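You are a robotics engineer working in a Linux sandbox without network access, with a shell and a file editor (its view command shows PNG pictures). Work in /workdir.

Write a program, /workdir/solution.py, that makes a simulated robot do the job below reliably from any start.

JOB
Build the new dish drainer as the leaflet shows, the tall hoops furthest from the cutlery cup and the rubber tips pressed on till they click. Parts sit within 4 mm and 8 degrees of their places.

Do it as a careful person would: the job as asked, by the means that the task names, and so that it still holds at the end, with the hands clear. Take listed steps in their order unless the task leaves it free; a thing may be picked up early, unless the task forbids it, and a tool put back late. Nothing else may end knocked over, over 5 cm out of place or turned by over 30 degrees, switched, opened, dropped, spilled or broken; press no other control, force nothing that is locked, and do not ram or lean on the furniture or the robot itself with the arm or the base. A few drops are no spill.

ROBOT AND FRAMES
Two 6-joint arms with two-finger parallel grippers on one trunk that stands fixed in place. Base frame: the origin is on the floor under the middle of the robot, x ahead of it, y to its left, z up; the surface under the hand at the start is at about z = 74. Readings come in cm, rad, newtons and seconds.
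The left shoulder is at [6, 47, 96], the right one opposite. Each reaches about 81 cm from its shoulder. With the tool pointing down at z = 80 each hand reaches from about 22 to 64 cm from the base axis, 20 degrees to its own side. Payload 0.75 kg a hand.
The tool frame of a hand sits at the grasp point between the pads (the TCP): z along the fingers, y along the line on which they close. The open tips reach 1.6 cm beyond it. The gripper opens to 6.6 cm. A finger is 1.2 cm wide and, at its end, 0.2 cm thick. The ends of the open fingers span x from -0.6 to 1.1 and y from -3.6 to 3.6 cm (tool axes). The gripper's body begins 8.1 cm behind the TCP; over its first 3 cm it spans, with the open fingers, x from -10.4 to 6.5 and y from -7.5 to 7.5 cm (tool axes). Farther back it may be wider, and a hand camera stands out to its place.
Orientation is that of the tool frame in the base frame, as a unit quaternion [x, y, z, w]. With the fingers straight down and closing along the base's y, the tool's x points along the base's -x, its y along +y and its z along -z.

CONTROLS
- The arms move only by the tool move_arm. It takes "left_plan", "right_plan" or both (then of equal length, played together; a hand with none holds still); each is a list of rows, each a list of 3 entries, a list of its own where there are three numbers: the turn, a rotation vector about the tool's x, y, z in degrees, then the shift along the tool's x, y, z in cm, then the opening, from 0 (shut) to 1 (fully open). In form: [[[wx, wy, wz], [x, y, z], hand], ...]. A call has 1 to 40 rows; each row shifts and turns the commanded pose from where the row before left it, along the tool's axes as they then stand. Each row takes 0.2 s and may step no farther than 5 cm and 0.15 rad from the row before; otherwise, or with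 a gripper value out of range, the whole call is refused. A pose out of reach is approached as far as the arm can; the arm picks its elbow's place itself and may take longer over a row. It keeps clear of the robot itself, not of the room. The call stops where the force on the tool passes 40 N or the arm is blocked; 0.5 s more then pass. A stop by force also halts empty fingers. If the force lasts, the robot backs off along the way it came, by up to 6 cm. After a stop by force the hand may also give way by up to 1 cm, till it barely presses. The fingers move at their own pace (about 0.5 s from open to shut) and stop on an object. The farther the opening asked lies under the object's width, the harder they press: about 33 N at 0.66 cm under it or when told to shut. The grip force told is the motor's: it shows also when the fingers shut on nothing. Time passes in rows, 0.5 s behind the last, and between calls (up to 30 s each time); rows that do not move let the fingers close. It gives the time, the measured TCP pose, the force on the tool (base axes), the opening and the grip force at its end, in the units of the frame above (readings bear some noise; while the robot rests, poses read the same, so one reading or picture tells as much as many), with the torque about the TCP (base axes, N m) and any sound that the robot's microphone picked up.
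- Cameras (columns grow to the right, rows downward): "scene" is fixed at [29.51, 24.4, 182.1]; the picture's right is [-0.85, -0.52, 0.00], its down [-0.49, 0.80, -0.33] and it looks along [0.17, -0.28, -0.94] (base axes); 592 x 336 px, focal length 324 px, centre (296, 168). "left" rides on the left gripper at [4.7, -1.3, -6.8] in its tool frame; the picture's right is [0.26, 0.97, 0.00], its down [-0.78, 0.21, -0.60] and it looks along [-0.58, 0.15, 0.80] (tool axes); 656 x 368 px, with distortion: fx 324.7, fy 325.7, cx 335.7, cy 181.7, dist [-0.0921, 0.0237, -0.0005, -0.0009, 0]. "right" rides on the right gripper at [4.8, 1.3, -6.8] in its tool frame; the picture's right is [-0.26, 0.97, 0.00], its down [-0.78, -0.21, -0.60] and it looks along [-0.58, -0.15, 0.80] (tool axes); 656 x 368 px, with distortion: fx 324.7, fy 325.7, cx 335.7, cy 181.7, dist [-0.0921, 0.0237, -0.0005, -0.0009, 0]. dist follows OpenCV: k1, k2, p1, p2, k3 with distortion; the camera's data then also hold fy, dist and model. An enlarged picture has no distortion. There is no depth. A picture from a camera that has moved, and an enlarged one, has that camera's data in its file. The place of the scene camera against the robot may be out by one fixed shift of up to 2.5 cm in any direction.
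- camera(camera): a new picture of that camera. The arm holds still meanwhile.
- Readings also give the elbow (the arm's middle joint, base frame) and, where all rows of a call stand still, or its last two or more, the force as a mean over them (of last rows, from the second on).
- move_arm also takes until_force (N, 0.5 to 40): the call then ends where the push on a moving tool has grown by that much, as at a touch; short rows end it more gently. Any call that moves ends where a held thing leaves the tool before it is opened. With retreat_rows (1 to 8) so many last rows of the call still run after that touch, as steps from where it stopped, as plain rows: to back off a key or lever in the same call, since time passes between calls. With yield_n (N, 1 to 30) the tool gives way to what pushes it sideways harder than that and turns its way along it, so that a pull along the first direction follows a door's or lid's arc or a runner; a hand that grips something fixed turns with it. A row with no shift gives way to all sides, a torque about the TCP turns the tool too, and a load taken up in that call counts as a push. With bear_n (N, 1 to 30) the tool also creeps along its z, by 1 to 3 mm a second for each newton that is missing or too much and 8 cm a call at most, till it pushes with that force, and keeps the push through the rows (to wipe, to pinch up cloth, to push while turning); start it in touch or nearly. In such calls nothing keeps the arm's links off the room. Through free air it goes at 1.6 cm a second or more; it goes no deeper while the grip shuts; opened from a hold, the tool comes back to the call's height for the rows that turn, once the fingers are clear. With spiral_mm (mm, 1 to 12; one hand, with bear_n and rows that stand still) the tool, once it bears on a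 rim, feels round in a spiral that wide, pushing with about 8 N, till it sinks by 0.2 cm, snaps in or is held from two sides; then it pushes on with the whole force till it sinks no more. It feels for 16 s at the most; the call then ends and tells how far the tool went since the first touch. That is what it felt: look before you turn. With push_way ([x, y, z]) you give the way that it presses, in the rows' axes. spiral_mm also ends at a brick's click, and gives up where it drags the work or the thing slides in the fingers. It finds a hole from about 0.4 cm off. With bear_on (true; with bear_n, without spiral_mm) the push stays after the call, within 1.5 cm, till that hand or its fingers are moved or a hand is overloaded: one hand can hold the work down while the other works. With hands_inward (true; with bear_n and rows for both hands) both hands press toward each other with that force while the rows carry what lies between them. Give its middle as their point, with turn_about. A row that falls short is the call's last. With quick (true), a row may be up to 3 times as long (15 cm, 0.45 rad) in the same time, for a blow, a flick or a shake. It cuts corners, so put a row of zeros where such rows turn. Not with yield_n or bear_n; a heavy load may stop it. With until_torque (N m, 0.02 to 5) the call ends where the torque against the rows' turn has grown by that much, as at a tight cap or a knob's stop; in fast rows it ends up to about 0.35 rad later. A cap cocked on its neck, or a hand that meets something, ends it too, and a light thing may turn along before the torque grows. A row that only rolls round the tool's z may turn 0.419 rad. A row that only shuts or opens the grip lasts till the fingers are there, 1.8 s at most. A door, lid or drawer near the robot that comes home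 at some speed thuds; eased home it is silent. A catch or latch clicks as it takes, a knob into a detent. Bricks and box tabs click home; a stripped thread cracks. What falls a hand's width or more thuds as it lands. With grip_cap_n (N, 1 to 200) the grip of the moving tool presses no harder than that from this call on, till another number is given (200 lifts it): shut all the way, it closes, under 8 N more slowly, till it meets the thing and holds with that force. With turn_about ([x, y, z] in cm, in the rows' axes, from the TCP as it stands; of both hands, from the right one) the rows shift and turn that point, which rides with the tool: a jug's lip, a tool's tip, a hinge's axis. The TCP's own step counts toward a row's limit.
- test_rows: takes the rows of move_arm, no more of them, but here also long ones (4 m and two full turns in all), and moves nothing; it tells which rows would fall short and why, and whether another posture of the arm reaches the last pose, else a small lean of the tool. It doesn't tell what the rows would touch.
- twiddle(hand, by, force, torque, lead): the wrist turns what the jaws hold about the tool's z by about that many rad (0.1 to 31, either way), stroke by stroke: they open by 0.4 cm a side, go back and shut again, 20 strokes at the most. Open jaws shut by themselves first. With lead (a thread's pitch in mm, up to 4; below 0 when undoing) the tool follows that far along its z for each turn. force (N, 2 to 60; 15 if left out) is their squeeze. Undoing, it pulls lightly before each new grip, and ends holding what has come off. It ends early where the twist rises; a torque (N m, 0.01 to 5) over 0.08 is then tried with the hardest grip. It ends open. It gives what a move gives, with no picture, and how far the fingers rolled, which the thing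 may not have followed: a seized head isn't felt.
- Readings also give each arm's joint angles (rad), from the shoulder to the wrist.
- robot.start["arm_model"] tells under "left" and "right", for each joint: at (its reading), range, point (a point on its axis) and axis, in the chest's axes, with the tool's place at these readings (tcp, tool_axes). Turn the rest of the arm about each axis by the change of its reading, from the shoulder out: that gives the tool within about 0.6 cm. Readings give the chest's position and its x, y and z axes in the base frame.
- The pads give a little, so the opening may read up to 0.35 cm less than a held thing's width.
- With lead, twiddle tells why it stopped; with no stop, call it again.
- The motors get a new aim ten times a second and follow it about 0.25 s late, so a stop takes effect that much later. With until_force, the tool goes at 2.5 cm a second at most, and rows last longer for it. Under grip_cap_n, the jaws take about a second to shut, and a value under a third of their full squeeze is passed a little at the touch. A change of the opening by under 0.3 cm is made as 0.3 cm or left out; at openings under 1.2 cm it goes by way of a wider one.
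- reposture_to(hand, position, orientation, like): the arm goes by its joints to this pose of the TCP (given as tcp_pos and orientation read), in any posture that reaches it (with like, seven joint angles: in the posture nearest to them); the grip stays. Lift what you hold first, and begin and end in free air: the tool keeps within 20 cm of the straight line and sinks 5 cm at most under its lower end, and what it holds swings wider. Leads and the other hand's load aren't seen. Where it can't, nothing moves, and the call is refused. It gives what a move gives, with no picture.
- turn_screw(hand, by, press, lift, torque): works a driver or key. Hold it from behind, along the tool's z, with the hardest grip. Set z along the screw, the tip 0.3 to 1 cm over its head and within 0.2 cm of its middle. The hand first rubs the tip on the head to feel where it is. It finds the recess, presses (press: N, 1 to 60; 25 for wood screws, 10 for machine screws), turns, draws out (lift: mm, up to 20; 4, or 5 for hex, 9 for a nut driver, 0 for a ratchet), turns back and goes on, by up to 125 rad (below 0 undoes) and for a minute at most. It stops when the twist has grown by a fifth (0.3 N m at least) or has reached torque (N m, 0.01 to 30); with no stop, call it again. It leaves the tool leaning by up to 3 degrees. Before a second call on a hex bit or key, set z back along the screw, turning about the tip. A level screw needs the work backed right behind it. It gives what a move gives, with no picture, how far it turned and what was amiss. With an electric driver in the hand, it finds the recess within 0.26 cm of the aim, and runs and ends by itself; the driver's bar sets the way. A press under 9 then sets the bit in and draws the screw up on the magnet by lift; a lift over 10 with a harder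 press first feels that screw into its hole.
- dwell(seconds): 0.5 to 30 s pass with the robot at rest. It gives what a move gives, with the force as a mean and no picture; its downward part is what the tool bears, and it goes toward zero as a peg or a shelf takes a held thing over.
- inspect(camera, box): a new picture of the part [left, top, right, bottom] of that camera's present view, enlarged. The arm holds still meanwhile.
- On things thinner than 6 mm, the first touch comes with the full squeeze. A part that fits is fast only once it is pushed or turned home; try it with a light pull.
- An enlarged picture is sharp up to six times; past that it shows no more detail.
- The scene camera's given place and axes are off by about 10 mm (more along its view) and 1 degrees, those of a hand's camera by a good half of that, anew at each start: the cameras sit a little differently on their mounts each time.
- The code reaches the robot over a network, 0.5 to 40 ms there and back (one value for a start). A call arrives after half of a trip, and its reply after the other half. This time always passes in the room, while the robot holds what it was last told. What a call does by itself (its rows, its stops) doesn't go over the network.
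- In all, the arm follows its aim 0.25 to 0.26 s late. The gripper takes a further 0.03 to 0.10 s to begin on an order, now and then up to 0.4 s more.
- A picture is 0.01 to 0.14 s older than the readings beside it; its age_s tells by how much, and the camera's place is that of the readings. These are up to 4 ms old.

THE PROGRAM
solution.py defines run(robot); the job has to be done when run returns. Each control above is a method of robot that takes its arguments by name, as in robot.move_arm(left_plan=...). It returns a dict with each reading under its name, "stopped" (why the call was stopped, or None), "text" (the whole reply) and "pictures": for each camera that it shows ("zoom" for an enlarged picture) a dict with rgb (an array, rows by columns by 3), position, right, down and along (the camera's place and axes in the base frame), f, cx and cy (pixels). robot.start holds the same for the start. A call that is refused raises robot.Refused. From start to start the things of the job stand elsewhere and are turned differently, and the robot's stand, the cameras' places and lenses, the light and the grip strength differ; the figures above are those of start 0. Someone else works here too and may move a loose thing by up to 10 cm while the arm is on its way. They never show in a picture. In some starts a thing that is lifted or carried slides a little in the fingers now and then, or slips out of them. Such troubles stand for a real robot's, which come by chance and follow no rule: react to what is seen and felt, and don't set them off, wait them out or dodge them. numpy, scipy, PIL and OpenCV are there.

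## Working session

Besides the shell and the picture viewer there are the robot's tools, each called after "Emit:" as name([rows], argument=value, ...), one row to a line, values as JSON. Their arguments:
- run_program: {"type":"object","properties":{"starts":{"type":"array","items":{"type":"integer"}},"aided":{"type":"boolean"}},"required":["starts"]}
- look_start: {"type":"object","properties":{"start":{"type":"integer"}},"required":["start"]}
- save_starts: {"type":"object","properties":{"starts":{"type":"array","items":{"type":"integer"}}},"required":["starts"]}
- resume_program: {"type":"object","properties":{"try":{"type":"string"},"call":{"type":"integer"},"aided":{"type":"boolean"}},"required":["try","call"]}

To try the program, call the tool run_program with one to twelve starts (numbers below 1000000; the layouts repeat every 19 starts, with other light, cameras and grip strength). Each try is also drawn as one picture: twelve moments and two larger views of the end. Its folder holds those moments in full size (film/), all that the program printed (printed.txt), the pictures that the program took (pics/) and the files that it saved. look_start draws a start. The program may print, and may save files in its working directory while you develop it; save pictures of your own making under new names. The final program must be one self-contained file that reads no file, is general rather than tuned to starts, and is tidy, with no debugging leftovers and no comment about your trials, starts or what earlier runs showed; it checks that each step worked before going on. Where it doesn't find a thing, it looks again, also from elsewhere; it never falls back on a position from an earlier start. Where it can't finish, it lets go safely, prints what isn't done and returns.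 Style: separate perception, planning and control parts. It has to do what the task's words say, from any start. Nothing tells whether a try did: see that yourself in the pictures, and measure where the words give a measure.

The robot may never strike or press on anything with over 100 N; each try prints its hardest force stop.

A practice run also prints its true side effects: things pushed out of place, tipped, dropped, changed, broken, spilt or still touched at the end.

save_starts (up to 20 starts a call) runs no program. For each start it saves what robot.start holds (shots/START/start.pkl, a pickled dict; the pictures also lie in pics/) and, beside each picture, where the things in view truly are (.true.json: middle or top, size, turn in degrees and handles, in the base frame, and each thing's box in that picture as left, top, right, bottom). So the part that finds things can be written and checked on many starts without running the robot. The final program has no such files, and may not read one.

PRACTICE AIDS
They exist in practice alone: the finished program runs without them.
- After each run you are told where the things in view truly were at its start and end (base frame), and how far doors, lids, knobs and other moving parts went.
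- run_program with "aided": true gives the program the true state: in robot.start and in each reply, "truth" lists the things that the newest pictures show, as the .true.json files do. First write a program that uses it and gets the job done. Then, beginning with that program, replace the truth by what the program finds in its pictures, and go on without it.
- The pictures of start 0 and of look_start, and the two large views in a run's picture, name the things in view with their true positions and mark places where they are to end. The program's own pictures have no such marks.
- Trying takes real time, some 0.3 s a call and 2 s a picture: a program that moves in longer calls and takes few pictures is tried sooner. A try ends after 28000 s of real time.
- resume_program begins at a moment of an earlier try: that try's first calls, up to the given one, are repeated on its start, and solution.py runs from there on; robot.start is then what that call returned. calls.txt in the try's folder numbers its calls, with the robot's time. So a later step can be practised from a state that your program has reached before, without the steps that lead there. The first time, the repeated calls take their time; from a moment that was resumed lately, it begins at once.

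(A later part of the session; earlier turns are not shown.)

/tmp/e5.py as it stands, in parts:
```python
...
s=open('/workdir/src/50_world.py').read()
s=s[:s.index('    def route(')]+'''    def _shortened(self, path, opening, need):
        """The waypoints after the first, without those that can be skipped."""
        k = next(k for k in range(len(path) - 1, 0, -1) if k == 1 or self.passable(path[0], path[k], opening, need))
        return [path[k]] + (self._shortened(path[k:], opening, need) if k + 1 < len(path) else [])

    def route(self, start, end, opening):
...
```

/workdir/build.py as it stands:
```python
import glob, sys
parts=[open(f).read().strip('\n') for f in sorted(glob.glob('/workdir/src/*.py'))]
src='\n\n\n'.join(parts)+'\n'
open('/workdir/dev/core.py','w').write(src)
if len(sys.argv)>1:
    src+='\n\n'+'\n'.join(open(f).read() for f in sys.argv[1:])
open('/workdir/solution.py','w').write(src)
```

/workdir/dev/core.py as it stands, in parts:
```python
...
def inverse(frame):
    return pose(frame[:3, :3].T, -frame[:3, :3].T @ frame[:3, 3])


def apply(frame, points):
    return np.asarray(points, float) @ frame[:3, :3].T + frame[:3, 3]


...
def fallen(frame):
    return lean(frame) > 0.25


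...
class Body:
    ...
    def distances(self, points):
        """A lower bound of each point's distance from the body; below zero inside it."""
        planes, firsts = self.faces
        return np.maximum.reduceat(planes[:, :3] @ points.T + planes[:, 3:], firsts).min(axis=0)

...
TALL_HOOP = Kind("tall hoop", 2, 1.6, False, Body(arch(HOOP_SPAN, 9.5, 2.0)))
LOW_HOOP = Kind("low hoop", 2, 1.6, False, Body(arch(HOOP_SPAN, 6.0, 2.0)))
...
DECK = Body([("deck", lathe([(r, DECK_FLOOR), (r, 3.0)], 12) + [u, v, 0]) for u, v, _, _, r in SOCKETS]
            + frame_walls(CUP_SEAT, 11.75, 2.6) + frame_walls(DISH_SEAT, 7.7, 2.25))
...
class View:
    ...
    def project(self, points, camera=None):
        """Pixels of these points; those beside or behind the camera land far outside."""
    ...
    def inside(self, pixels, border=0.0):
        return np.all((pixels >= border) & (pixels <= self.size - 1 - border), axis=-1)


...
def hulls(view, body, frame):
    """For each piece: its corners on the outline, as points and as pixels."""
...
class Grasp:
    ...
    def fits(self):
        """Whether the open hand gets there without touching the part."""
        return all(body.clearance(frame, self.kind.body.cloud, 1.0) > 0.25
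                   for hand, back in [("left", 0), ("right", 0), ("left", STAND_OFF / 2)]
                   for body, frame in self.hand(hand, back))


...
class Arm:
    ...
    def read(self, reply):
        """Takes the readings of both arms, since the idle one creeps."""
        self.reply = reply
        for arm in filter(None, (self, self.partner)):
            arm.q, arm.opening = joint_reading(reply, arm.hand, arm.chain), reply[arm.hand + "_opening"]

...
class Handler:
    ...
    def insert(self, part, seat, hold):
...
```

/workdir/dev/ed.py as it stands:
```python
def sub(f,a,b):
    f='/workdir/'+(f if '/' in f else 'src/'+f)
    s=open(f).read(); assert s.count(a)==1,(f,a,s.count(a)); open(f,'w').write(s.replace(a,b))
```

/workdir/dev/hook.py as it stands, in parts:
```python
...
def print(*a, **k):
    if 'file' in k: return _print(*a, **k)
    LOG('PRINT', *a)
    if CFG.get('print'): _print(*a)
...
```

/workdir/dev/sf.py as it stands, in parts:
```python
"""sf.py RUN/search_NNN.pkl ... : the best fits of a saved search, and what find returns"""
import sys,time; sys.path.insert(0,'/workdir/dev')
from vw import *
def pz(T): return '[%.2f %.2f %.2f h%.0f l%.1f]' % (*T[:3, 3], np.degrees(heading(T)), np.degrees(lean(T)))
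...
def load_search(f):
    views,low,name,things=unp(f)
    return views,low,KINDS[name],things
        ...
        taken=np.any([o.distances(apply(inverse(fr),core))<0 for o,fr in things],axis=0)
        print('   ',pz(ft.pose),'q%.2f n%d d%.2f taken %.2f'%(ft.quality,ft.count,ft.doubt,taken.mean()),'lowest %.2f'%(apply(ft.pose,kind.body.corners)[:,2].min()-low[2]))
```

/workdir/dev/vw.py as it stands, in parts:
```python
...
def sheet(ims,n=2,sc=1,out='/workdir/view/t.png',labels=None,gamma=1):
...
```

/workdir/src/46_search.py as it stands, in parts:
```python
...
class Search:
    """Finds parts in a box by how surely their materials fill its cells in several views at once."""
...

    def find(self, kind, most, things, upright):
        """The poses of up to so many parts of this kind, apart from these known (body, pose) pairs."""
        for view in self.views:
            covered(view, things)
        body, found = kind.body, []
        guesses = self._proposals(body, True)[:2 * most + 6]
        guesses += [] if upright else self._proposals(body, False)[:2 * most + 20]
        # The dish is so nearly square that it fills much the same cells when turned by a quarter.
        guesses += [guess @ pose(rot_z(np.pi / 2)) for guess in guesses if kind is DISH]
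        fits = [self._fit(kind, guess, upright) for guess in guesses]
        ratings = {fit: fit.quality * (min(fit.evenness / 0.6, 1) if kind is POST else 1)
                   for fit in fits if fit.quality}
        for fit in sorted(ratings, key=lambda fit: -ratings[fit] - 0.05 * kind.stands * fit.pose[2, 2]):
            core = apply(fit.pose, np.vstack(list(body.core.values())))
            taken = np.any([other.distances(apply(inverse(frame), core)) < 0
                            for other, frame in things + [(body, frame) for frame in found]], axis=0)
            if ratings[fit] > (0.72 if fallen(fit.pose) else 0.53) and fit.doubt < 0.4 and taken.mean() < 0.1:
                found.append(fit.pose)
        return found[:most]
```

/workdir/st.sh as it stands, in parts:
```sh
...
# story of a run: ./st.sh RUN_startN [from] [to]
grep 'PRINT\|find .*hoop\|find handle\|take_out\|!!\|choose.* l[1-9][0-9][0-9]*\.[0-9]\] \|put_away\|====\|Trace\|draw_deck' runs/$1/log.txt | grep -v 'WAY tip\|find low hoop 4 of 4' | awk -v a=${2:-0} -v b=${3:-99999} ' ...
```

View /workdir/view/t.png

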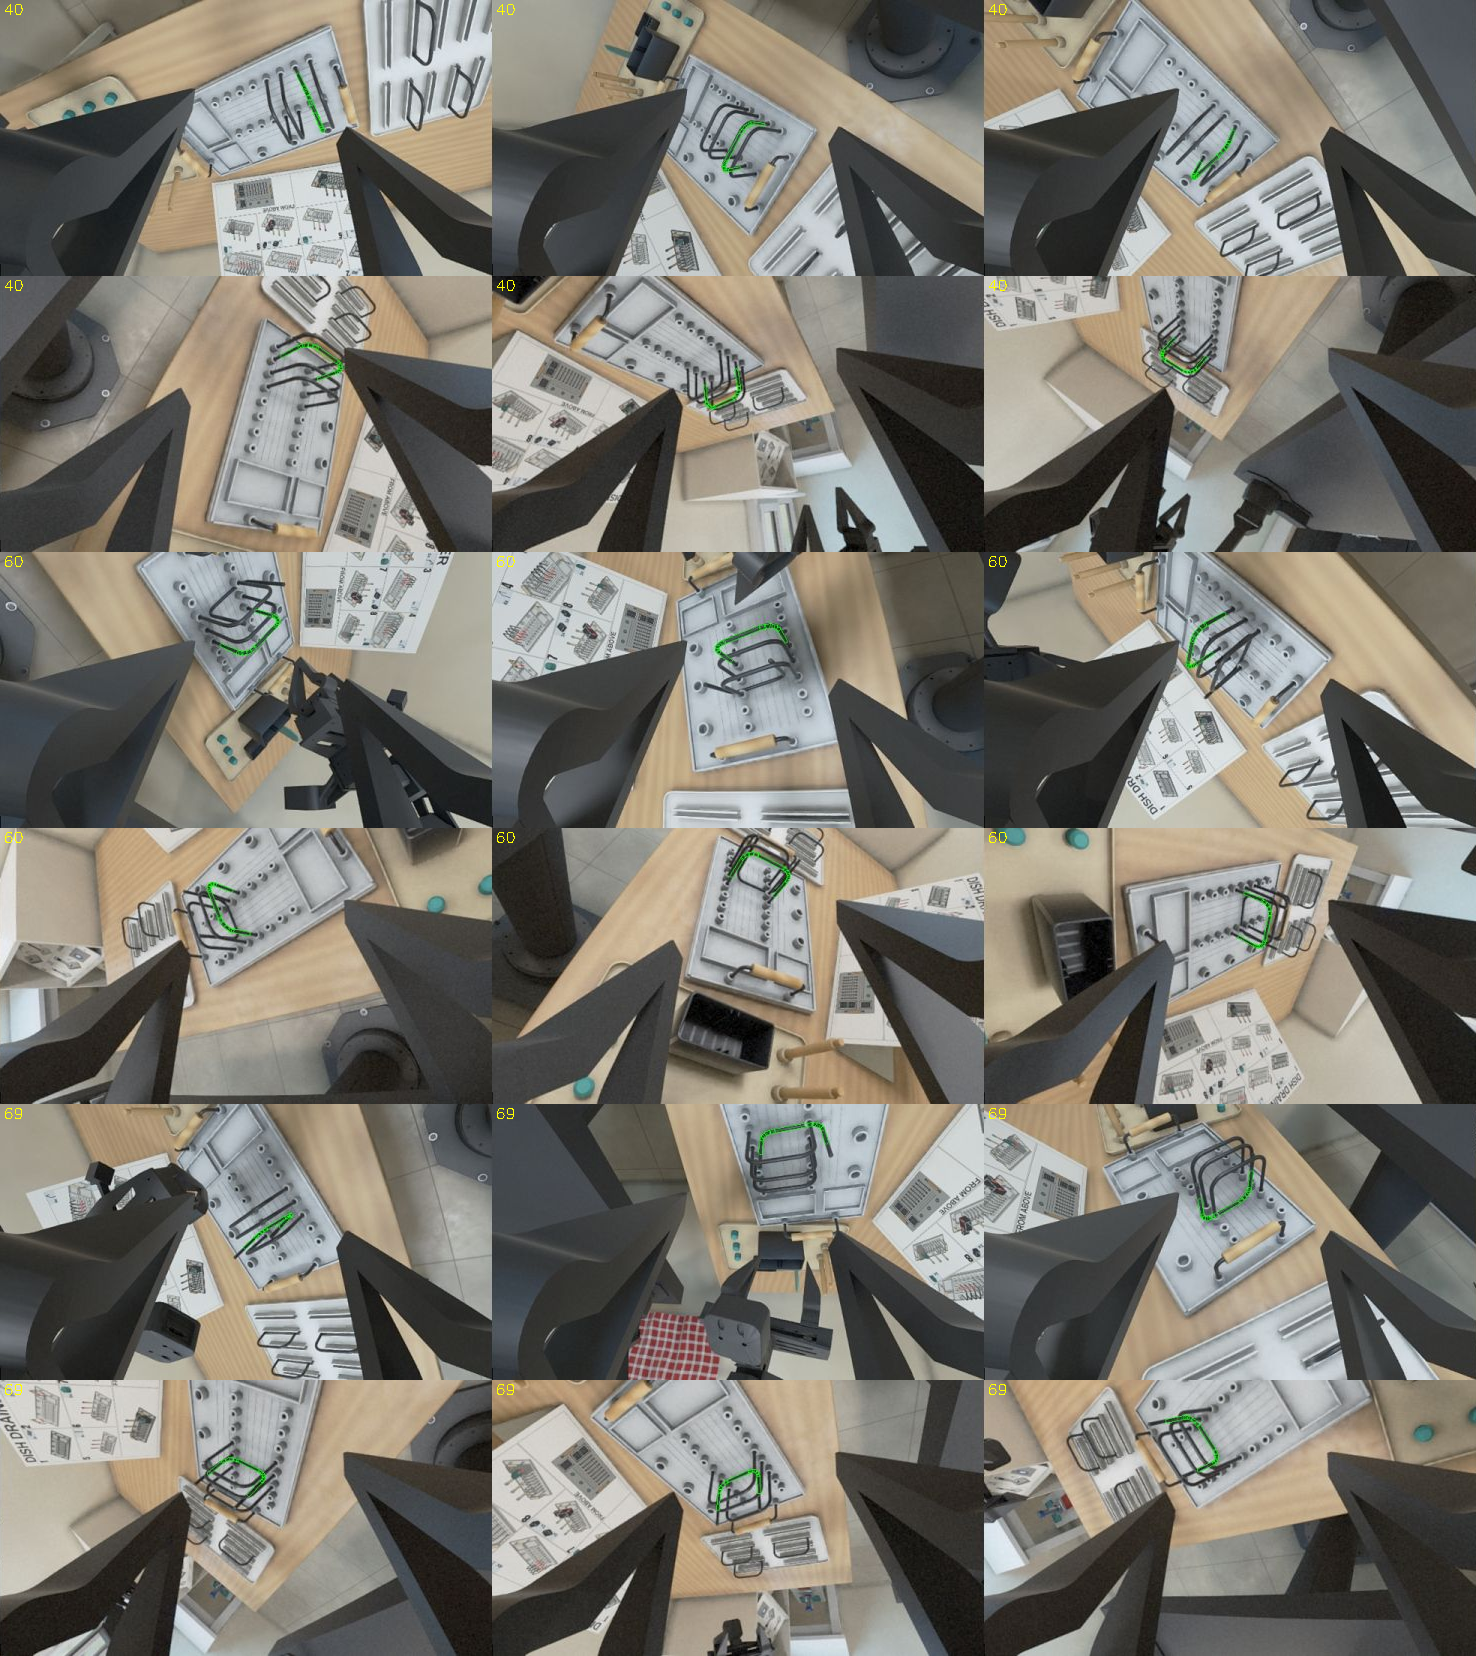

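```bash
cd /workdir && cp -r src src_bak_063 && grep -n "def fallen" -A3 src/*.py && python3 - <<'EOF'
import sys; sys.path.insert(0,'dev')
from ed import sub
sub('src/46_search.py','''    def find(self, kind, most, things, upright):''','''    def _possible(self, body, frame, things):
        """Whether a body can be at this pose: not in the table or in a known part, nor in the air all along one."""
        height = apply(frame, body.corners)[:, 2].min() - self.table
        core = apply(frame, np.vstack(list(body.core.values())))
        gaps = np.min([other.distances(apply(inverse(at), core)) for other, at in things if other is not DECK],
                      axis=0, initial=9)
        return height > -0.9 and np.mean(gaps < 0) < 0.1 and (height < 3.5 or np.mean(gaps < 0.6) < 0.6)

    def find(self, kind, most, things, upright):''')
sub('src/46_search.py','''            core = apply(fit.pose, np.vstack(list(body.core.values())))
            taken = np.any([other.distances(apply(inverse(frame), core)) < 0
                            for other, frame in things + [(body, frame) for frame in found]], axis=0)
            if ratings[fit] > (0.72 if fallen(fit.pose) else 0.53) and fit.doubt < 0.4 and taken.mean() < 0.1:
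                found.append(fit.pose)
''','''            clear = ratings[fit] > (0.72 if fallen(fit.pose) else 0.53) and fit.doubt < 0.4
            if clear and self._possible(body, fit.pose, things + [(body, frame) for frame in found]):
                found.append(fit.pose)
''')
EOF
python3 build.py; cat > dev/sf_all.py <<'EOF'
"""reruns saved searches that found something (and some that did not), and shows where the result differs"""
import sys,re,glob,os; sys.path.insert(0,'/workdir/dev')
from sf import *
for d in sorted(sum((glob.glob('/workdir/runs/%s_start*'%r) for r in sys.argv[2:]),[])):
    if not os.path.exists(d+'/log.txt'): continue
    for l in open(d+'/log.txt'):
        m=re.search(r'find ([a-z ]+) (\d) of (\d) ?(.*?) ?(\d+)_find',l)
        if not m or m[3]!='1' or (m[2]=='0')!=(sys.argv[1]=='0'): continue
        f=d+'/search_%s.pkl'%m[5]
        if not os.path.exists(f): continue
        try: views,low,kind,things=load_search(f)
        except Exception as e: print(f,'unreadable',e); break
        if low[2]>76 or low[2]<73: continue
        old=np.array(re.findall(r'-?[\d.]+',m[4])[:3],float) if m[4] else None
        reach=17 if old is None or np.any(old[:2]-low[:2]>24) else 13
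        r=Search(views,low,low+[2*reach,2*reach,14],low[2]).find(kind,1,things,False)
        same=(old is None and not r) or (old is not None and r and np.linalg.norm(r[0][:3,3]-old)<.3)
        print(d[-12:],m[5],kind.name,'same' if same else 'DIFF %s -> %s'%(m[4],[pz(x) for x in r]),flush=True)
EOF
(timeout 560 python3 dev/sf_all.py 1 063 061 062 > /tmp/a1.txt &  timeout 560 python3 dev/sf_all.py 1 037 043 049 050 051 056 > /tmp/a2.txt; wait); grep -c same /tmp/a1.txt /tmp/a2.txt; grep -hv same /tmp/a1.txt /tmp/a2.txt | cut -c1-160
```

```text
src/10_geometry.py:92:def fallen(frame):
src/10_geometry.py-93-    return lean(frame) > 0.25
src/10_geometry.py-94-
src/10_geometry.py-95-
/tmp/a1.txt:18
/tmp/a2.txt:19
061_start178 040 tall hoop DIFF [46.01 -5.23 75.82 h101 l93.1] -> []
063_start120 025 tall hoop DIFF [49.62 6.44 75.04 h-177 l17.6] -> ['[49.59 6.84 76.46 h-177 l18.3]']
063_start123 063 low hoop DIFF [59.65 27.14 70.07 h178 l13.9] -> []
063_start123 091 low hoop DIFF [59.23 23.92 69.92 h178 l3.5] -> []
063_start123 105 low hoop DIFF [44.18 28.16 69.92 h-2 l8.8] -> []
063_start123 140 low hoop DIFF [44.00 19.87 69.88 h178 l5.8] -> []
063_start123 144 low hoop DIFF [43.54 24.10 69.84 h-2 l6.8] -> []
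063_start123 165 low hoop DIFF [43.94 23.31 70.03 h178 l14.2] -> []
063_start123 201 low hoop DIFF [58.95 19.42 69.96 h-2 l5.6] -> []
063_start123 207 low hoop DIFF [56.12 7.24 78.49 h176 l135.8] -> []
063_start123 229 low hoop DIFF [59.54 23.27 69.98 h178 l9.7] -> []
063_start125 077 tall hoop DIFF [54.66 -43.33 71.95 h-179 l9.6] -> []
063_start128 040 low hoop DIFF [48.01 5.67 78.78 h8 l4.0] -> ['[46.58 5.54 78.73 h9 l4.2]']
063_start131 051 low hoop DIFF [32.55 22.64 69.89 h173 l2.9] -> []
049_start153 077 tip DIFF [40.37 8.52 75.69 h165 l176.6] -> ['[40.36 8.56 74.02 h-56 l1.0]']
```

```bash
cd /workdir && python3 - <<'EOF'
import sys; sys.path.insert(0,'dev')
from sf import *
for f,reach in [('061_start178/search_040.pkl',13),('063_start123/search_207.pkl',17),('063_start128/search_040.pkl',17),('063_start120/search_025.pkl',13)]:
    views,low,kind,things=load_search(f)
    s=Search(views,low,low+[2*reach,2*reach,14],low[2]); fits=[]; f0=s._fit
    s._fit=lambda *a: fits.append(f0(*a)) or fits[-1]
    r=s.find(kind,1,things,False); print(f,low,*map(pz,r))
    print('   known',[pz(T) for b,T in things if b in (TALL_HOOP.body,LOW_HOOP.body) and T[2,3]>75])
    for ft in sorted(fits,key=lambda f:-f.quality)[:4]:
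        core=apply(ft.pose,np.vstack(list(kind.body.core.values())))
        g=np.min([o.distances(apply(inverse(fr),core)) for o,fr in things if o is not DECK],axis=0)
        print('   ',pz(ft.pose),'q%.2f n%d d%.2f'%(ft.quality,ft.count,ft.doubt),[round(np.mean(g<t),2) for t in (0,.3,.6,1,1.5)],'lowest %.2f'%(apply(ft.pose,kind.body.corners)[:,2].min()-low[2]))
EOF
grep -n "040_find" -B6 -A3 runs/061_start178/log.txt | cut -c1-170
```

```text
061_start178/search_040.pkl [21.57 -7.19 73.96] [46.01 -5.23 75.82 h101 l93.1]
   known ['[46.12 15.89 75.48 h-179 l0.1]', '[46.31 21.16 75.42 h0 l2.7]', '[46.07 18.46 75.51 h-179 l2.5]']
    [46.01 -5.23 75.82 h101 l93.1] q0.80 n858 d0.04 [np.float64(0.0), np.float64(0.0), np.float64(0.0), np.float64(0.0), np.float64(0.0)] lowest -0.06
    [41.99 -11.10 75.39 h-169 l81.6] q0.55 n876 d0.09 [np.float64(0.0), np.float64(0.0), np.float64(0.0), np.float64(0.06), np.float64(0.13)] lowest 0.89
    [41.95 -8.37 70.11 h-169 l44.5] q0.46 n935 d0.06 [np.float64(0.0), np.float64(0.0), np.float64(0.0), np.float64(0.0), np.float64(0.0)] lowest -4.18
    [45.06 -2.49 81.37 h88 l94.4] q0.44 n928 d0.05 [np.float64(0.0), np.float64(0.0), np.float64(0.0), np.float64(0.0), np.float64(0.0)] lowest 2.32
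063_start123/search_207.pkl [41.96  2.73 74.01] [56.12 7.24 78.49 h176 l135.8]
   known ['[49.03 -9.94 75.40 h4 l0.2]', '[48.59 -2.13 75.44 h-177 l0.1]', '[48.84 -7.37 75.43 h4 l0.3]', '[49.22 -12.57 75.40 h4 l0.4]', '[49.38 -15.12 75.40 h3 l0.3]', '[49.55 -17.73 75.40 h3 l0.1]', '[48.68 -4.77 75.40 h-176 l0.2]']
    [56.12 7.24 78.49 h176 l135.8] q0.74 n580 d0.15 [np.float64(0.0), np.float64(0.0), np.float64(0.0), np.float64(0.0), np.float64(0.0)] lowest -0.38
    [57.57 7.30 78.43 h-2 l135.9] q0.73 n584 d0.16 [np.float64(0.0), np.float64(0.0), np.float64(0.0), np.float64(0.0), np.float64(0.0)] lowest -0.38
    [54.02 7.34 78.65 h0 l135.9] q0.69 n572 d0.14 [np.float64(0.0), np.float64(0.0), np.float64(0.0), np.float64(0.0), np.float64(0.09)] lowest -0.09
    [48.87 29.59 79.29 h103 l93.0] q0.69 n346 d0.09 [np.float64(0.0), np.float64(0.0), np.float64(0.0), np.float64(0.0), np.float64(0.0)] lowest 0.40
063_start128/search_040.pkl [ 21.84 -22.51  74.09] [46.58 5.54 78.73 h9 l4.2]
   known ['[48.54 0.32 75.58 h-173 l0.3]', '[47.55 8.16 75.42 h-172 l1.9]', '[48.21 2.85 75.55 h-172 l1.8]', '[47.94 5.46 75.47 h-173 l1.8]']
    [47.90 5.67 78.90 h-173 l3.5] q0.91 n284 d0.08 [np.float64(0.05), np.float64(0.23), np.float64(0.77), np.float64(1.0), np.float64(1.0)] lowest 4.74
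    [48.02 5.68 78.76 h8 l3.7] q0.84 n289 d0.08 [np.float64(0.0), np.float64(0.27), np.float64(0.73), np.float64(1.0), np.float64(1.0)] lowest 4.56
    [48.07 5.55 75.05 h8 l3.6] q0.59 n190 d0.17 [np.float64(0.14), np.float64(0.5), np.float64(0.59), np.float64(0.64), np.float64(0.73)] lowest 0.87
    [46.58 5.54 78.73 h9 l4.2] q0.53 n341 d0.12 [np.float64(0.0), np.float64(0.0), np.float64(0.23), np.float64(0.45), np.float64(1.0)] lowest 4.36
063_start120/search_025.pkl [36.65 -6.28 73.99] [49.59 6.84 76.46 h-177 l18.3]
   known ['[49.36 12.20 75.42 h-177 l0.1]', '[49.52 9.62 75.42 h-177 l2.9]']
    [49.59 6.84 76.46 h-177 l18.3] q0.88 n398 d0.06 [np.float64(0.1), np.float64(0.23), np.float64(0.52), np.float64(0.68), np.float64(0.81)] lowest 2.38
    [49.60 6.43 75.22 h3 l18.5] q0.86 n402 d0.06 [np.float64(0.06), np.float64(0.23), np.float64(0.55), np.float64(0.65), np.float64(0.71)] lowest 1.12
    [49.62 6.44 75.04 h-177 l17.6] q0.84 n400 d0.06 [np.float64(0.0), np.float64(0.13), np.float64(0.42), np.float64(0.68), np.float64(0.68)] lowest 0.96
    [49.57 9.35 75.53 h-177 l4.4] q0.79 n272 d0.11 [np.float64(0.29), np.float64(0.48), np.float64(0.77), np.float64(1.0), np.float64(1.0)] lowest 1.45
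288- 608 1709     find low hoop 4 of 4 [55.76 37.73 74.35 h-177 l0.4] [40.39 36.99 74.31 h3 l0.5] [55.36 46.31 74.34 h3 l1.1] [39.96 45.61 74.34 h3 l0.5] 
289- 623 1751     find cup 1 of 1 [50.41 -21.22 74.34 h-1 l0.5] 
290- 623 1751     find sponge dish 1 of 1 [46.50 -32.41 74.29 h178 l0.5] 
291- 623 1751     find divider 1 of 1 [55.48 -32.56 74.34 h-90 l0.2] 
292- 623 1751     find post 3 of 3 [62.31 -29.66 74.38 h58 l0.1] [62.29 -18.73 74.37 h52 l0.7] [62.42 -24.17 74.36 h60 l0.5] 
293- 623 1751     find tip 3 of 3 [38.54 -29.20 74.33 h-74 l0.1] [38.61 -23.69 74.36 h58 l0.2] [38.73 -18.23 74.34 h-138 l0.3] 
294: 636 1790     find tall hoop 1 of 1 [46.01 -5.23 75.82 h101 l93.1] 040_find
295- 640 1804      = measure right ->  fit q1.14 n113 v2 d0.041 step [-0.3 -0.2  0. ] [ 0.06 -0.03  0.09] 041_measure
296- 640 1804     = at_rest tip[38.53 -29.26 74.43 h-74 l0.3] ->  
297- 640 1804     PRINT WAY tip [38.54 -29.20 74.33 h-74 l0.1] -> [38.54 -29.26 74.40 h-0 l0.1] 1.14 1.14 1.14 042_way
```

```bash
cd /workdir && python3 - <<'EOF'
import sys; sys.path.insert(0,'dev')
from ed import sub
s=open('src/46_search.py').read()
a=s.index('    def _possible('); b=s.index('    def find(')
s=s[:a]+'''    def _believable(self, fit, rating, things):
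        """Whether a fit shows a further part. It must not lie in the table, nor in or all along a known thing that
        looks alike, and it has to be the clearer unless it stands upright."""
        body = fit.subject.body
        height = apply(fit.pose, body.corners)[:, 2].min() - self.table
        core = apply(fit.pose, np.vstack(list(body.core.values())))
        gaps = np.min([other.distances(apply(inverse(frame), core)) for other, frame in things
                       if set(other.materials) & set(body.materials)], axis=0, initial=9)
        aloft = height > 3.5
        return (rating > (0.72 if aloft or fallen(fit.pose) else 0.53) and fit.doubt < 0.4 and height > -0.9
                and np.mean(gaps < 0) < 0.1 and not (aloft and np.mean(gaps < 1.2) > 0.9))

'''+s[b:]
open('src/46_search.py','w').write(s)
sub('src/46_search.py','''            clear = ratings[fit] > (0.72 if fallen(fit.pose) else 0.53) and fit.doubt < 0.4
            if clear and self._possible(body, fit.pose, things + [(body, frame) for frame in found]):
''','''            if self._believable(fit, ratings[fit], things + [(body, frame) for frame in found]):
''')
EOF
python3 build.py; python3 dev/sf.py 063_start128/search_040.pkl:17 063_start131/search_040.pkl 063_start131/search_066.pkl:17 063_start120/search_025.pkl | grep -v "^   "; (timeout 500 python3 dev/sf_all.py 0 063 > /tmp/a1.txt &  timeout 500 python3 dev/sf_all.py 0 037 043 049 050 051 056 061 > /tmp/a2.txt; wait); grep -c same /tmp/a1.txt /tmp/a2.txt; grep -hv same /tmp/a1.txt /tmp/a2.txt | cut -c1-160
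```

```text
063_start128/search_040.pkl low hoop [ 21.84 -22.51  74.09] -> 3s
063_start131/search_040.pkl low hoop [ 24.21 -19.75  73.97] -> [37.30 -6.66 75.43 h177 l0.3] 3s
063_start131/search_066.pkl low hoop [ 16.19 -25.55  73.97] -> [37.72 -5.22 75.36 h175 l11.9] 3s
063_start120/search_025.pkl tall hoop [36.65 -6.28 73.99] -> [49.59 6.84 76.46 h-177 l18.3] 3s
/tmp/a1.txt:82
/tmp/a2.txt:111
063_start120 059 cup DIFF  -> ['[49.84 -26.02 74.36 h-180 l0.8]']
/037_start78 044 low hoop DIFF  -> ['[35.22 36.55 75.43 h173 l92.8]']
/037_start78 046 low hoop DIFF  -> ['[35.23 36.51 75.51 h173 l93.1]']
/037_start78 059 low hoop DIFF  -> ['[44.70 28.13 74.56 h-102 l82.2]']
/037_start78 061 low hoop DIFF  -> ['[44.75 28.15 74.67 h-102 l83.3]']
/037_start82 025 divider DIFF  -> ['[48.97 -21.16 74.55 h-6 l90.4]']
/037_start84 006 handle DIFF  -> ['[28.20 17.96 75.09 h68 l82.4]']
/037_start84 016 tall hoop DIFF  -> ['[50.55 36.37 75.11 h-71 l81.1]']
```

```bash
cd /workdir && python3 - <<'EOF'
import sys; sys.path.insert(0,'dev')
from sf import *
ims=[]
for f in ['037_start78/search_044.pkl','037_start78/search_059.pkl','037_start82/search_025.pkl','037_start84/search_006.pkl','037_start84/search_016.pkl']:
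    views,low,kind,things=load_search(f)
    s=Search(views,low,low+[34,34,14],low[2]); r=s.find(kind,1,things,False)
    k=0
    for v in views:
        px=v.project(apply(r[0],kind.body.middle))
        if not v.inside(px[None],40)[0] or k>=3: continue
        im=(255*(v.rgb/255.)**.65).astype(np.uint8); k+=1
        for _,p in hulls(v,kind.body,r[0]): cv2.polylines(im,[p.round().astype(np.int32)],True,(0,255,0))
        x,y=np.clip(px-[110,80],0,[436,208]).astype(int); ims.append(im[y:y+160,x:x+220])
    ims+= [np.zeros((160,220,3),np.uint8)]*(3-k)
sheet(ims,n=6,sc=1)
EOF
```

```text
(no output)
```

View /workdir/view/t.png

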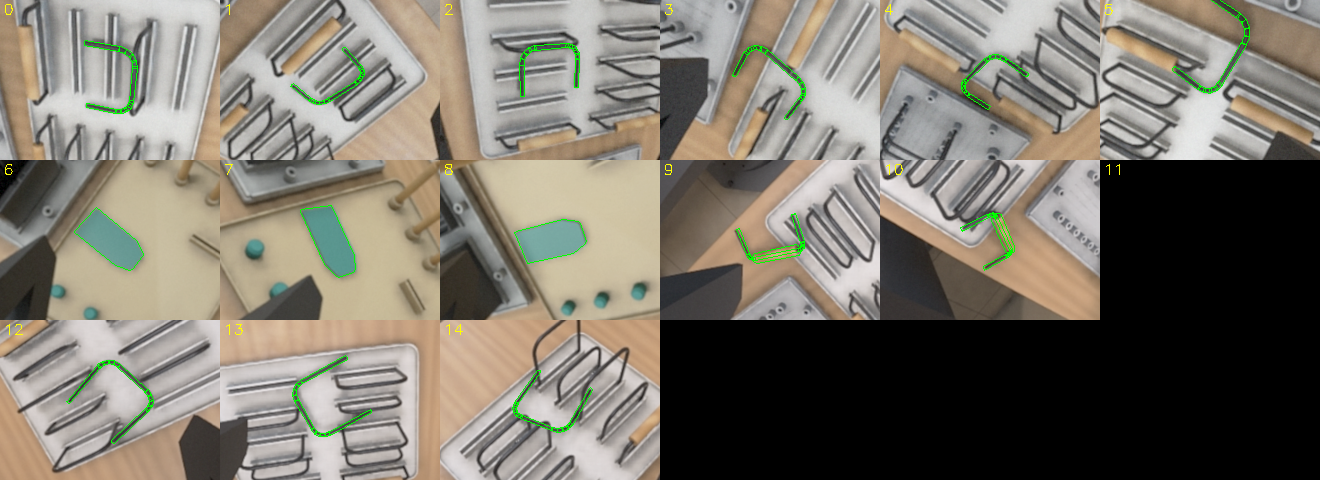

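```bash
cd /workdir && cat dev/dbg2.py; cat dev/mc.py; ls runs/063_start127/state | tr '\n' ' '; grep -n "072_find" -A8 runs/063_start127/log.txt | cut -c1-170
```

```text
from sim import *
import re
for n in map(int,sys.argv[1:]):
    o=play(n,False)
    print(n,' '.join(''.join(c[0] for c in re.findall('pass|rest|FAIL',t))+(re.findall(r'\[([\d.]+)\]',t) or ['-'])[0] for t in o),'| dish',o[16][o[16].find(' in '):],flush=True)
"""offline: is there a plan for parts that lie at random places?  mc.py kindindex.. """
from sim import *
import collections
def lying(w,kind,r,part):
    for _ in range(500):
        side=1 if kind in (HANDLE,TALL_HOOP,LOW_HOOP) else -1
        u=r.uniform(-42,8) if side>0 else r.uniform(-10,42); v=r.uniform(-17,13)
        ondeck=abs(u)<17.5 and abs(v)<12
        rest=rot_x(np.pi/2*r.choice([-1,1]))
        if kind is TIP: rest=rot_x(r.choice([0,1,1,1,2])*np.pi/2)
        if kind.body.hollow: rest=[np.eye(3),rot_x(np.pi/2),rot_x(np.pi),rotation(Y*np.pi/2)][r.integers(4)]
        tilt=rotation(r.normal(size=3)*(0.15 if (ondeck or abs(u)>22) and not kind.stands and r.random()<.6 else 0))
        F=pose(rot_z(r.uniform(0,7))@tilt@rest,[0,0,0]); F=shifted(F,apply(w.deck,[u,v,0])-apply(F,kind.body.middle))
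        F=shifted(F,Z*(74+(1.4 if ondeck else .4*(abs(u)>20))-apply(F,kind.body.corners)[:,2].min()))
        pts=apply(F,kind.body.cloud)
        if apply(inverse(w.deck),pts)[:,1].max()>14: continue
        for k in range(6):
            if all(b.clearance(f,pts+Z*k*.3,1)>0 for b,f in w.things([part])+[(DECK_PLATE,w.deck)] if k or b is not DECK_PLATE or not ondeck): return shifted(F,Z*k*.3)
def case(n,k,seed):
    job=layout(n); w=job.world; r=np.random.default_rng(seed)
    for seat in job.seats[:k]:
        part=min((p for p in w.parts if p.kind is seat.kind and not p.placed),key=lambda p:p.pose[0,3])
        part.pass_to(None,seat=seat); part.pose=w.seat_pose(seat); seat.part=part
    seat=job.seats[k]; part=min((p for p in w.parts if p.kind is seat.kind and not p.placed),key=lambda p:p.pose[0,3])
    if seat.kind is DISH and (d:=job.overreach(seat)): w.deck=shifted(w.deck,-d*w.deck[:3,1])
    part.pose=lying(w,seat.kind,r,part)
    return job,seat,part
if __name__=='__main__':
  for k in map(int,sys.argv[2:]):
    res=collections.Counter(); T=[]
    for s in range(int(sys.argv[1])):
        job,seat,part=case((s*7+k)%19,k,s*20+k); w=job.world; t=time.time()
        pl=Planner(w,part,w.seat_pose(seat)); plan=pl.plan(); T.append(time.time()-t)
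        if plan.way: res[plan.way]+=1
        else:
            us=[int(np.isfinite(st.least).sum()) for st in pl.starts.values()]
            ok=[int(sum(np.isfinite(st.hold(i).cost) for i in range(len(st.choices)))) for st in pl.starts.values()]
            res['nopick' if not sum(ok) else 'noway']+=1
            print('   ',s,apply(inverse(w.deck)@part.pose,part.body.middle).round(1),'x%.0f lean %.0f'%(part.pose[0,3],np.degrees(lean(part.pose))),us,ok,flush=True)
    print(seat.kind.name,dict(res),'t %.1f max %.0f'%(np.mean(T),max(T)),flush=True)
00_101.pkl 01_147.pkl 02_228.pkl 02_350.pkl 03_273.pkl 03_422.pkl 04_476.pkl 04_587.pkl 05_521.pkl 05_642.pkl 06_696.pkl 07_753.pkl 08_888.pkl 09_945.pkl 341: 836 1689     find low hoop 1 of 1 [58.53 6.94 77.47 h-90 l123.5] 072_find
342- 836 1689  = choose seat low hoop -> low hoop[52.98 39.91 74.44 h1 l0.4] plan 0.5 l(0.1,0.0,6.4 p14 l0 c0.0) insert l(0.1,0.0,6.4 p14 l0 c0.2) 
343- 836 1689  > pick low hoop[52.98 39.91 74.44 h1 l0.4] l(0.1,0.0,6.4 p14 l0 c0.0)
344- 841 1710   = glance low hoop[52.98 39.96 74.44 h1 l0.4] -> True fit q0.81 n74 v1 d0.135 step [-0.4 -0.  -0.2] [0.01 0.   0.  ] 073_glance
345- 846 1714   = settle 0.10 -> 0.08 
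346- 847 1716   = settle 0.12 -> 0.08 
347- 848 1717   gripped left 0.46
348- 849 1719  = choose seat low hoop -> low hoop[53.06 39.86 77.14 h1 l0.5] plan 0.5 l(0.1,0.0,6.4 p15 l0 c0.0) insert l(0.1,0.0,6.4 p15 l0 c0.2) 
349- 849 1719  > insert low hoop[53.06 39.86 77.14 h1 l0.5] seat low hoop l(0.1,0.0,6.4 p15 l0 c0.2)
```

```bash
cd /workdir && cat src/76_handler.py src/72_mover.py
```

```text
# ======================================================================================
# Control: handling parts
# ======================================================================================
TCP = np.zeros((1, 3))


def cornered(corner, tilt, aside, twist=0.0):
    """Tilts a box down toward this corner of its bottom, shifts it that way along both its sides, and twists it."""
    way = np.sign(corner) * (1, 1, 0)
    return pose(rot_z(twist) @ rotation(tilt * cross(Z, way)), corner + aside * way) @ pose(None, -corner)


class Handler:
    """Picks parts up, passes them from hand to hand, sets them down and puts them in their seats."""

    def __init__(self, world, mover, inspector):
        self.world, self.mover, self.inspector = world, mover, inspector

    def _grip(self, arm, part, grasp):
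        """Goes in from the stand-off and shuts the jaws on the part."""
        tool = part.pose @ grasp.frame
        arm.glide(backed(tool, STAND_OFF * 0.65), 5)
        arm.settle(backed(tool, STAND_OFF * 0.6), TCP, 0.1)
        arm.glide(tool, 3)
        if np.linalg.norm(arm.miss(tool, TCP)) > 0.7 or arm.settle(tool, TCP, 0.12, tries=3) > 0.3:
            raise Trouble(f"the fingers did not get round the {part.kind.name}")
        if not max(grasp.width - 0.55, 0.08) < arm.grip() < grasp.width + 0.35:
            arm.set_jaws(grasp.opening)
            raise Trouble(f"the fingers did not close on the {part.kind.name}")

    def _let_go(self, part, seat=None):
        arm, opening = part.holder, part.grasp.opening
        part.pass_to(None, seat=seat)
        arm.bear(arm.q, 0)
        arm.set_jaws(opening)
        arm.glide(backed(arm.tool, STAND_OFF), 4)
        self.mover.withdraw(arm)

    def _approach(self, arm, part, grasp):
        """Takes the open hand to the stand-off before a part."""
        tool = part.pose @ grasp.frame
        ready = backed(tool, STAND_OFF)
        self.mover.withdraw(arm)
        arm.set_jaws(grasp.opening)
        self.mover.bring(arm, Space(self.world, arm, others=[]).way_out(ready, Z, grasp.opening), [ready, tool])
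        arm.glide(ready, 8)

    def pick(self, part, hold):
        arm, grasp = hold.arm, hold.grasp
        part.pose = hold.frame
        self._approach(arm, part, grasp)
        if not self.inspector.glance(arm, part):
            self.inspector.at_rest(arm, part)
            self._approach(arm, part, grasp)
        self._grip(arm, part, grasp)
        part.home = part.pose
        part.pass_to(arm, grasp)
        arm.glide(shifted(arm.tool, 2.5 * Z), 4)
        self.mover.withdraw(arm)
        if fallen(part.home):
            self.mover.disentangle(arm)

    def hand_over(self, part, hold):
        giver, taker, grasp = part.holder, hold.arm, hold.grasp
        self.mover.bring(giver, hold.frame @ inverse(part.relative))
        self.inspector.in_hand(part)
        if hands_apart(part.grasp.moved(inverse(part.relative)), grasp, giver.hand) < 0.3:
            raise Trouble(f"the {part.kind.name} has slid in the fingers")
        tool = part.pose @ grasp.frame
        taker.set_jaws(grasp.opening)
        self.mover.bring(taker, Space(self.world, taker).way_out(tool, -tool[:3, 2], grasp.opening, STAND_OFF))
        self._grip(taker, part, grasp)
        opening = part.grasp.opening
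        part.pass_to(taker, grasp)
        giver.set_jaws(opening)
        giver.glide(Space(self.world, giver).way_out(giver.tool, -giver.tool[:3, 2], opening, STAND_OFF), 5)

    def _over(self, part, frame, height):
        """The tool pose that holds the part so high over this pose."""
        return shifted(frame, height * Z) @ inverse(part.relative)

    def _stops(self, part, frame):
        """Tool poses on the way down to this pose of the part, and on the way off without it."""
        there = self._over(part, frame, 0)
        return [shifted(backed(there, back), rise * Z) for back in (0, STAND_OFF) for rise in (0, 6, 12)]

    def _bring_over(self, part, frame, height):
        arm, low = part.holder, self._over(part, frame, height)
        self.mover.bring(arm, Space(self.world, arm, others=[]).way_out(low, Z, arm.opening), self._stops(part, frame))

    def _check_in_hand(self, part, frame):
        """Measures how the part sits in the fingers, and gives up the way to frame if that has changed much."""
        before = part.relative
        self.inspector.in_hand(part)
        if part.shift_from(before) > (0.7 if part.kind is TIP else 1.2):
            raise Trouble(f"the {part.kind.name} has slid in the fingers")
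        self.mover.make_room(part.holder, self._stops(part, frame))

    def set_down(self, part, hold):
        arm = part.holder
        self._bring_over(part, hold.frame, 3)
        self._check_in_hand(part, hold.frame)
        arm.glide(self._over(part, hold.frame, 0.6), 5)
        arm.glide(self._over(part, hold.frame, -0.1), 2)
        part.pose = hold.frame
        self._let_go(part)

    def put_away(self, part):
        """Gets rid of a held part, with no look at how it sits in the fingers."""
        plan = Planner(self.world, part, None).way_down()
        if not plan.way:
            raise Trouble(f"no place was found to lay the {part.kind.name} down")
        self._bring_over(part, plan.second.frame, 3)
        part.holder.glide(self._over(part, plan.second.frame, 0.15), 3)
        self._let_go(part)

    def draw_deck(self, hold, distance):
        """Takes the deck by its ledge and draws it so far toward the robot. It turns a little as it comes."""
        world, arm, ledge = self.world, hold.arm, Part(self.world, LEDGE, hold.frame)
        self._approach(arm, ledge, hold.grasp)
        self._grip(arm, ledge, hold.grasp)
        start, way = arm.tool, -world.deck[:3, 1]
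        q = arm.chain.reach(shifted(start, distance * way))
        for force in range(0, 22, 3):
            arm.bear(q, force, way)
            if (arm.tool - start)[:3, 3] @ way > distance - 0.5:
                break
        arm.bear(arm.q, 0)
        shift = (arm.tool - start)[:3, 3] * (1, 1, 0)
        world.deck = shifted(world.deck @ LEDGE_PLACE, shift) @ pose(rot_z(-0.035 * shift @ way)) @ inverse(LEDGE_PLACE)
        arm.set_jaws(hold.grasp.opening)
        arm.glide(backed(arm.tool, STAND_OFF), 4)
        self.inspector.deck(arm)

    def _goal(self, part, seat):
        """The seat's pose, turned as the part is."""
        return min(self.world.seat_pose(seat) @ turns(part.kind), key=lambda frame: gap(frame, part.pose)[1])

    def _offset(self, part, goal):
        """How far the part's feet are beside their places, and how high over them."""
        offsets = apply(part.pose, part.body.feet) - apply(goal, part.body.feet)
        return np.linalg.norm(offsets[:, :2], axis=1).max(), offsets[:, 2].mean()

    def _line_up(self, part, goal):
        """Comes down in short steps till the part is just over its seat and in line with it."""
        arm, depth = part.holder, part.kind.depth
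        for tolerance in (0.07, 0.09, 0.12, 0.15, 0.19, 0.23):
            arm.glide(self._over(part, goal, depth + 1.5), 5)
            for height in (1.1, 0.8, 0.55, 0.35):
                arm.follow([arm.chain.reach(self._over(part, goal, depth + height))], 0.15, learn=0.6)
            if self._offset(part, goal)[0] < tolerance:
                break
        return self._offset(part, goal)[0]

    def _sink(self, part, goal, height, enough):
        """Lowers a part toward this height. If it is held up above enough, it is pressed straight down so that its seat
        can guide it. Tells whether it got that low."""
        arm = part.holder
        arm.glide(self._over(part, goal, height), 3)
        for force in (4, 7):
            if (reached := self._offset(part, goal)[1]) > enough:
                arm.bear(arm.chain.reach(self._over(part, goal, reached)), force)
        return self._offset(part, goal)[1] < enough

    def _lower(self, part, goal):
        """Lowers a part into its seat as far as it goes freely. Tells whether it is in, and has not swung past it."""
        self._line_up(part, goal)
        start, depth = self._offset(part, goal)[1], part.kind.depth
        stages = [(start - 0.9, start - 0.7)] + [(height, height + 0.8) for height in np.arange(depth - 2.0, 0.5, -2.2)]
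        if not all(self._sink(part, goal, *stage) for stage in stages):
            return False
        self._sink(part, goal, -0.35, 0.45)
        part.holder.relax()
        self.inspector.held(part, 0.2)
        self.mover.make_room(part.holder, self._stops(part, goal))
        aside, height = self._offset(part, goal)
        return aside < 0.7 and height < 0.9

    def _entry(self, part, goal, dip):
        """The corner by which a tub goes in, and its tilt: firmly held, steep, and with room for the hand."""
        arm, space = part.holder, Space(self.world, part.holder, others=[], loaded=False)

        def rating(entry):
            corner, tilt = entry
            q = arm.chain.reach(self._over(part, goal @ cornered(corner, tilt, 0.1), dip))
            way = unit(apply(goal, corner) - goal[:3, 3])
            firmness = way @ (0.3 * (arm.tool - part.pose)[:3, 3] + 0.2 * unit(arm.tool[:3, 3] - arm.chain.shoulder))
            return 4 * min(space.clearance(q, arm.opening), 10 * arm.chain.room(q), 0.3) + firmness + 8 * tilt

        tilts = [tilt for tilt in (0.06, 0.09) if tilt * part.body.high[2] < 0.5]
        return max(itertools.product(part.body.feet, tilts), key=rating)

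    def _tip_in(self, part, goal):
        """Brings a tub in by one corner, moves that into the corner of the frame, and presses it there while the tub is
        righted with a wiggle. Tells whether it has gone down."""
        arm, dip = part.holder, part.kind.depth - 0.7
        corner, tilt = self._entry(part, goal, dip)
        self._line_up(part, goal @ cornered(corner, tilt, -0.3))
        for aside in (-0.3, 0.3):
            arm.glide(self._over(part, goal @ cornered(corner, tilt, aside), dip), 2)
        push = goal[:3, :3] @ [*1.5 * np.sign(corner[:2]), -4]
        for share, twist in [(1, 0), (0.4, 0), (0.3, 0.03), (0.2, -0.03), (0, 0)]:
            arm.glide(self._over(part, goal @ cornered(corner, share * tilt, 0.1, twist), 0), 2.4, push)
        return self._offset(part, goal)[1] < 0.55

    def _press(self, part, goal):
        """Presses a tip ever harder, bringing it back in line as it drifts, till it clicks. Tells whether it did.
        If the hand gets right down with no click, the tip is giving way in the fingers."""
        arm, snaps, aim, lowest = part.holder, part.holder.snaps, goal, 0.17 - 0.1 * min(part.mishaps, 4)
        self._line_up(part, goal)
        arm.glide(self._over(part, goal, 0.5), 3)
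        for force in (6, 10, 14, 18, 22) if self._offset(part, goal)[1] < 1.3 else ():
            aside, height = self._offset(part, goal)
            if arm.snaps > snaps or aside > 0.6 or height < lowest or force > 10 and height > 0.9:
                break
            aim = shifted(aim, (aside > 0.3) * (goal - part.pose)[:3, 3] * (0.5, 0.5, 0))
            arm.bear(arm.chain.reach(self._over(part, aim, 0)), force)
        if arm.snaps == snaps:
            # The tip may yet click as the hand eases off. It then takes the post along, which has to go down again.
            arm.glide(self._over(part, goal, 0.9), 2)
            if arm.snaps > snaps:
                arm.glide(self._over(part, goal, 0.1), 2)
        return arm.snaps > snaps

    def insert(self, part, seat, hold):
        arm, observer, height = part.holder, part.holder.partner, part.kind.depth + 2
        self._bring_over(part, hold.frame, height)
        if seat.base:
            self.inspector.at_rest(observer, seat.base.part)
            if not self.world.seated(seat.base):
                raise Trouble(f"the {seat.base.kind.name} has shifted")
        elif self.inspector.deck(observer) > 1.0:
            raise Trouble("the deck has been moved")
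        arm.glide(self._over(part, self._goal(part, seat), height + 3), 8)
        self._check_in_hand(part, self._goal(part, seat))
        goal = self._goal(part, seat)
        put_in = self._press if part.kind is TIP else self._tip_in if part.body.hollow else self._lower
        if not put_in(part, shifted(goal, 0.12 * (part.mishaps > 1) * rot_z(2.4 * part.mishaps) @ X)):
            arm.glide(shifted(arm.tool, (height - self._offset(part, goal)[1]) * Z), 4)
            raise Trouble(f"the {part.kind.name} did not go in")
        part.pose, seat.part = goal, part
        self._let_go(part, seat)
        self.inspector.at_rest(observer, part)
# ======================================================================================
# Control: moving through free air
# ======================================================================================
class Mover:
    """Takes the arms from place to place, clear of the things and of each other."""

    def __init__(self, world):
        self.world = world

    def withdraw(self, arm):
        """Takes an arm out from among the things: an empty hand first back along its fingers, then up and inward."""
        space = Space(self.world, arm)
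        inward = unit(Z + unit(arm.chain.shoulder - arm.tool[:3, 3]))
        back = [] if self.world.held_by(arm) else [(0.9, -arm.tool[:3, 2], STAND_OFF)]
        for wanted, direction, most in [*back, (0.8 * ROOMY, Z, 17), (0.9, inward, 10)]:
            if space.clearance(arm.q, arm.opening) < wanted:
                with contextlib.suppress(OutOfReach):
                    arm.glide(space.way_out(arm.tool, direction, arm.opening, most=most), 7)

    def disentangle(self, arm):
        """Draws a held part away from things that it lies against or under, whichever way gains the most room."""
        space, ways = Space(self.world, arm), list(itertools.product(np.radians(range(0, 360, 30)), (1.65, 2.4)))
        for _ in range(3):
            if space.clearance(arm.q, arm.opening) < 0.5:
                ends = [space.way_out(arm.tool, bearing(*way), arm.opening, most=12) for way in ways]
                arm.glide(max(ends, key=lambda tool: space.clearance(arm.chain.reach(tool), arm.opening)), 4)
                self.withdraw(arm)

    def travel(self, arm, q):
        """Goes to these readings. Tells whether there was a way."""
        if not arm.in_step:
            arm.synchronise()
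        path = Route(Space(self.world, arm), arm.q, q, arm.opening).waypoints(arm.trail)
        if path is not None and abs(q - arm.q).max() > 0.002:
            arm.trail.extend([arm.q, *path[:-1]])
            arm.trim *= 0.3
            arm.follow(path, 0.7 if self.world.held_by(arm) else 1.0, pause=1, learn=0.5)
            arm.in_step &= bool(abs(arm.q - q).max() < 0.03)
        return path is not None

    def park(self, arm):
        """Takes an arm up and to its own side."""
        self.withdraw(arm)
        for x, y, z in [(30, 40, 34), (24, 46, 38), (38, 34, 38)]:
            if self.travel(arm, arm.chain.reach(pose(axes(-Z, Y), [x, -y * SIDE[arm.hand], self.world.table + z]))):
                return
        raise Trouble(f"the {arm.hand} arm finds no way aside")

    def make_room(self, arm, tools):
        """Takes the other arm aside if it is idle and would be near this one at any of these poses."""
        other, things = arm.partner, [*self.world.parts, DECK]
        near, alone = Space(self.world, arm, things), Space(self.world, arm, things, [])
        postures = [] if self.world.held_by(other) else arm.chain.reach(np.array(tools))
        if any(near.clearance(q, arm.opening) < alone.clearance(q, arm.opening) for q in postures):
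            self.park(other)

    def bring(self, arm, tool, onward=()):
        """Goes to this pose; the other arm makes room for that, and for going on to the onward poses."""
        other, q = arm.partner, arm.chain.reach(tool)
        self.withdraw(arm)
        self.make_room(arm, [tool, *onward])
        for aside in [other] * (not self.world.held_by(other)) + [arm]:
            if self.travel(arm, q):
                return
            self.park(aside)
        if not self.travel(arm, q):
            raise Trouble(f"the {arm.hand} arm finds no free way")
```

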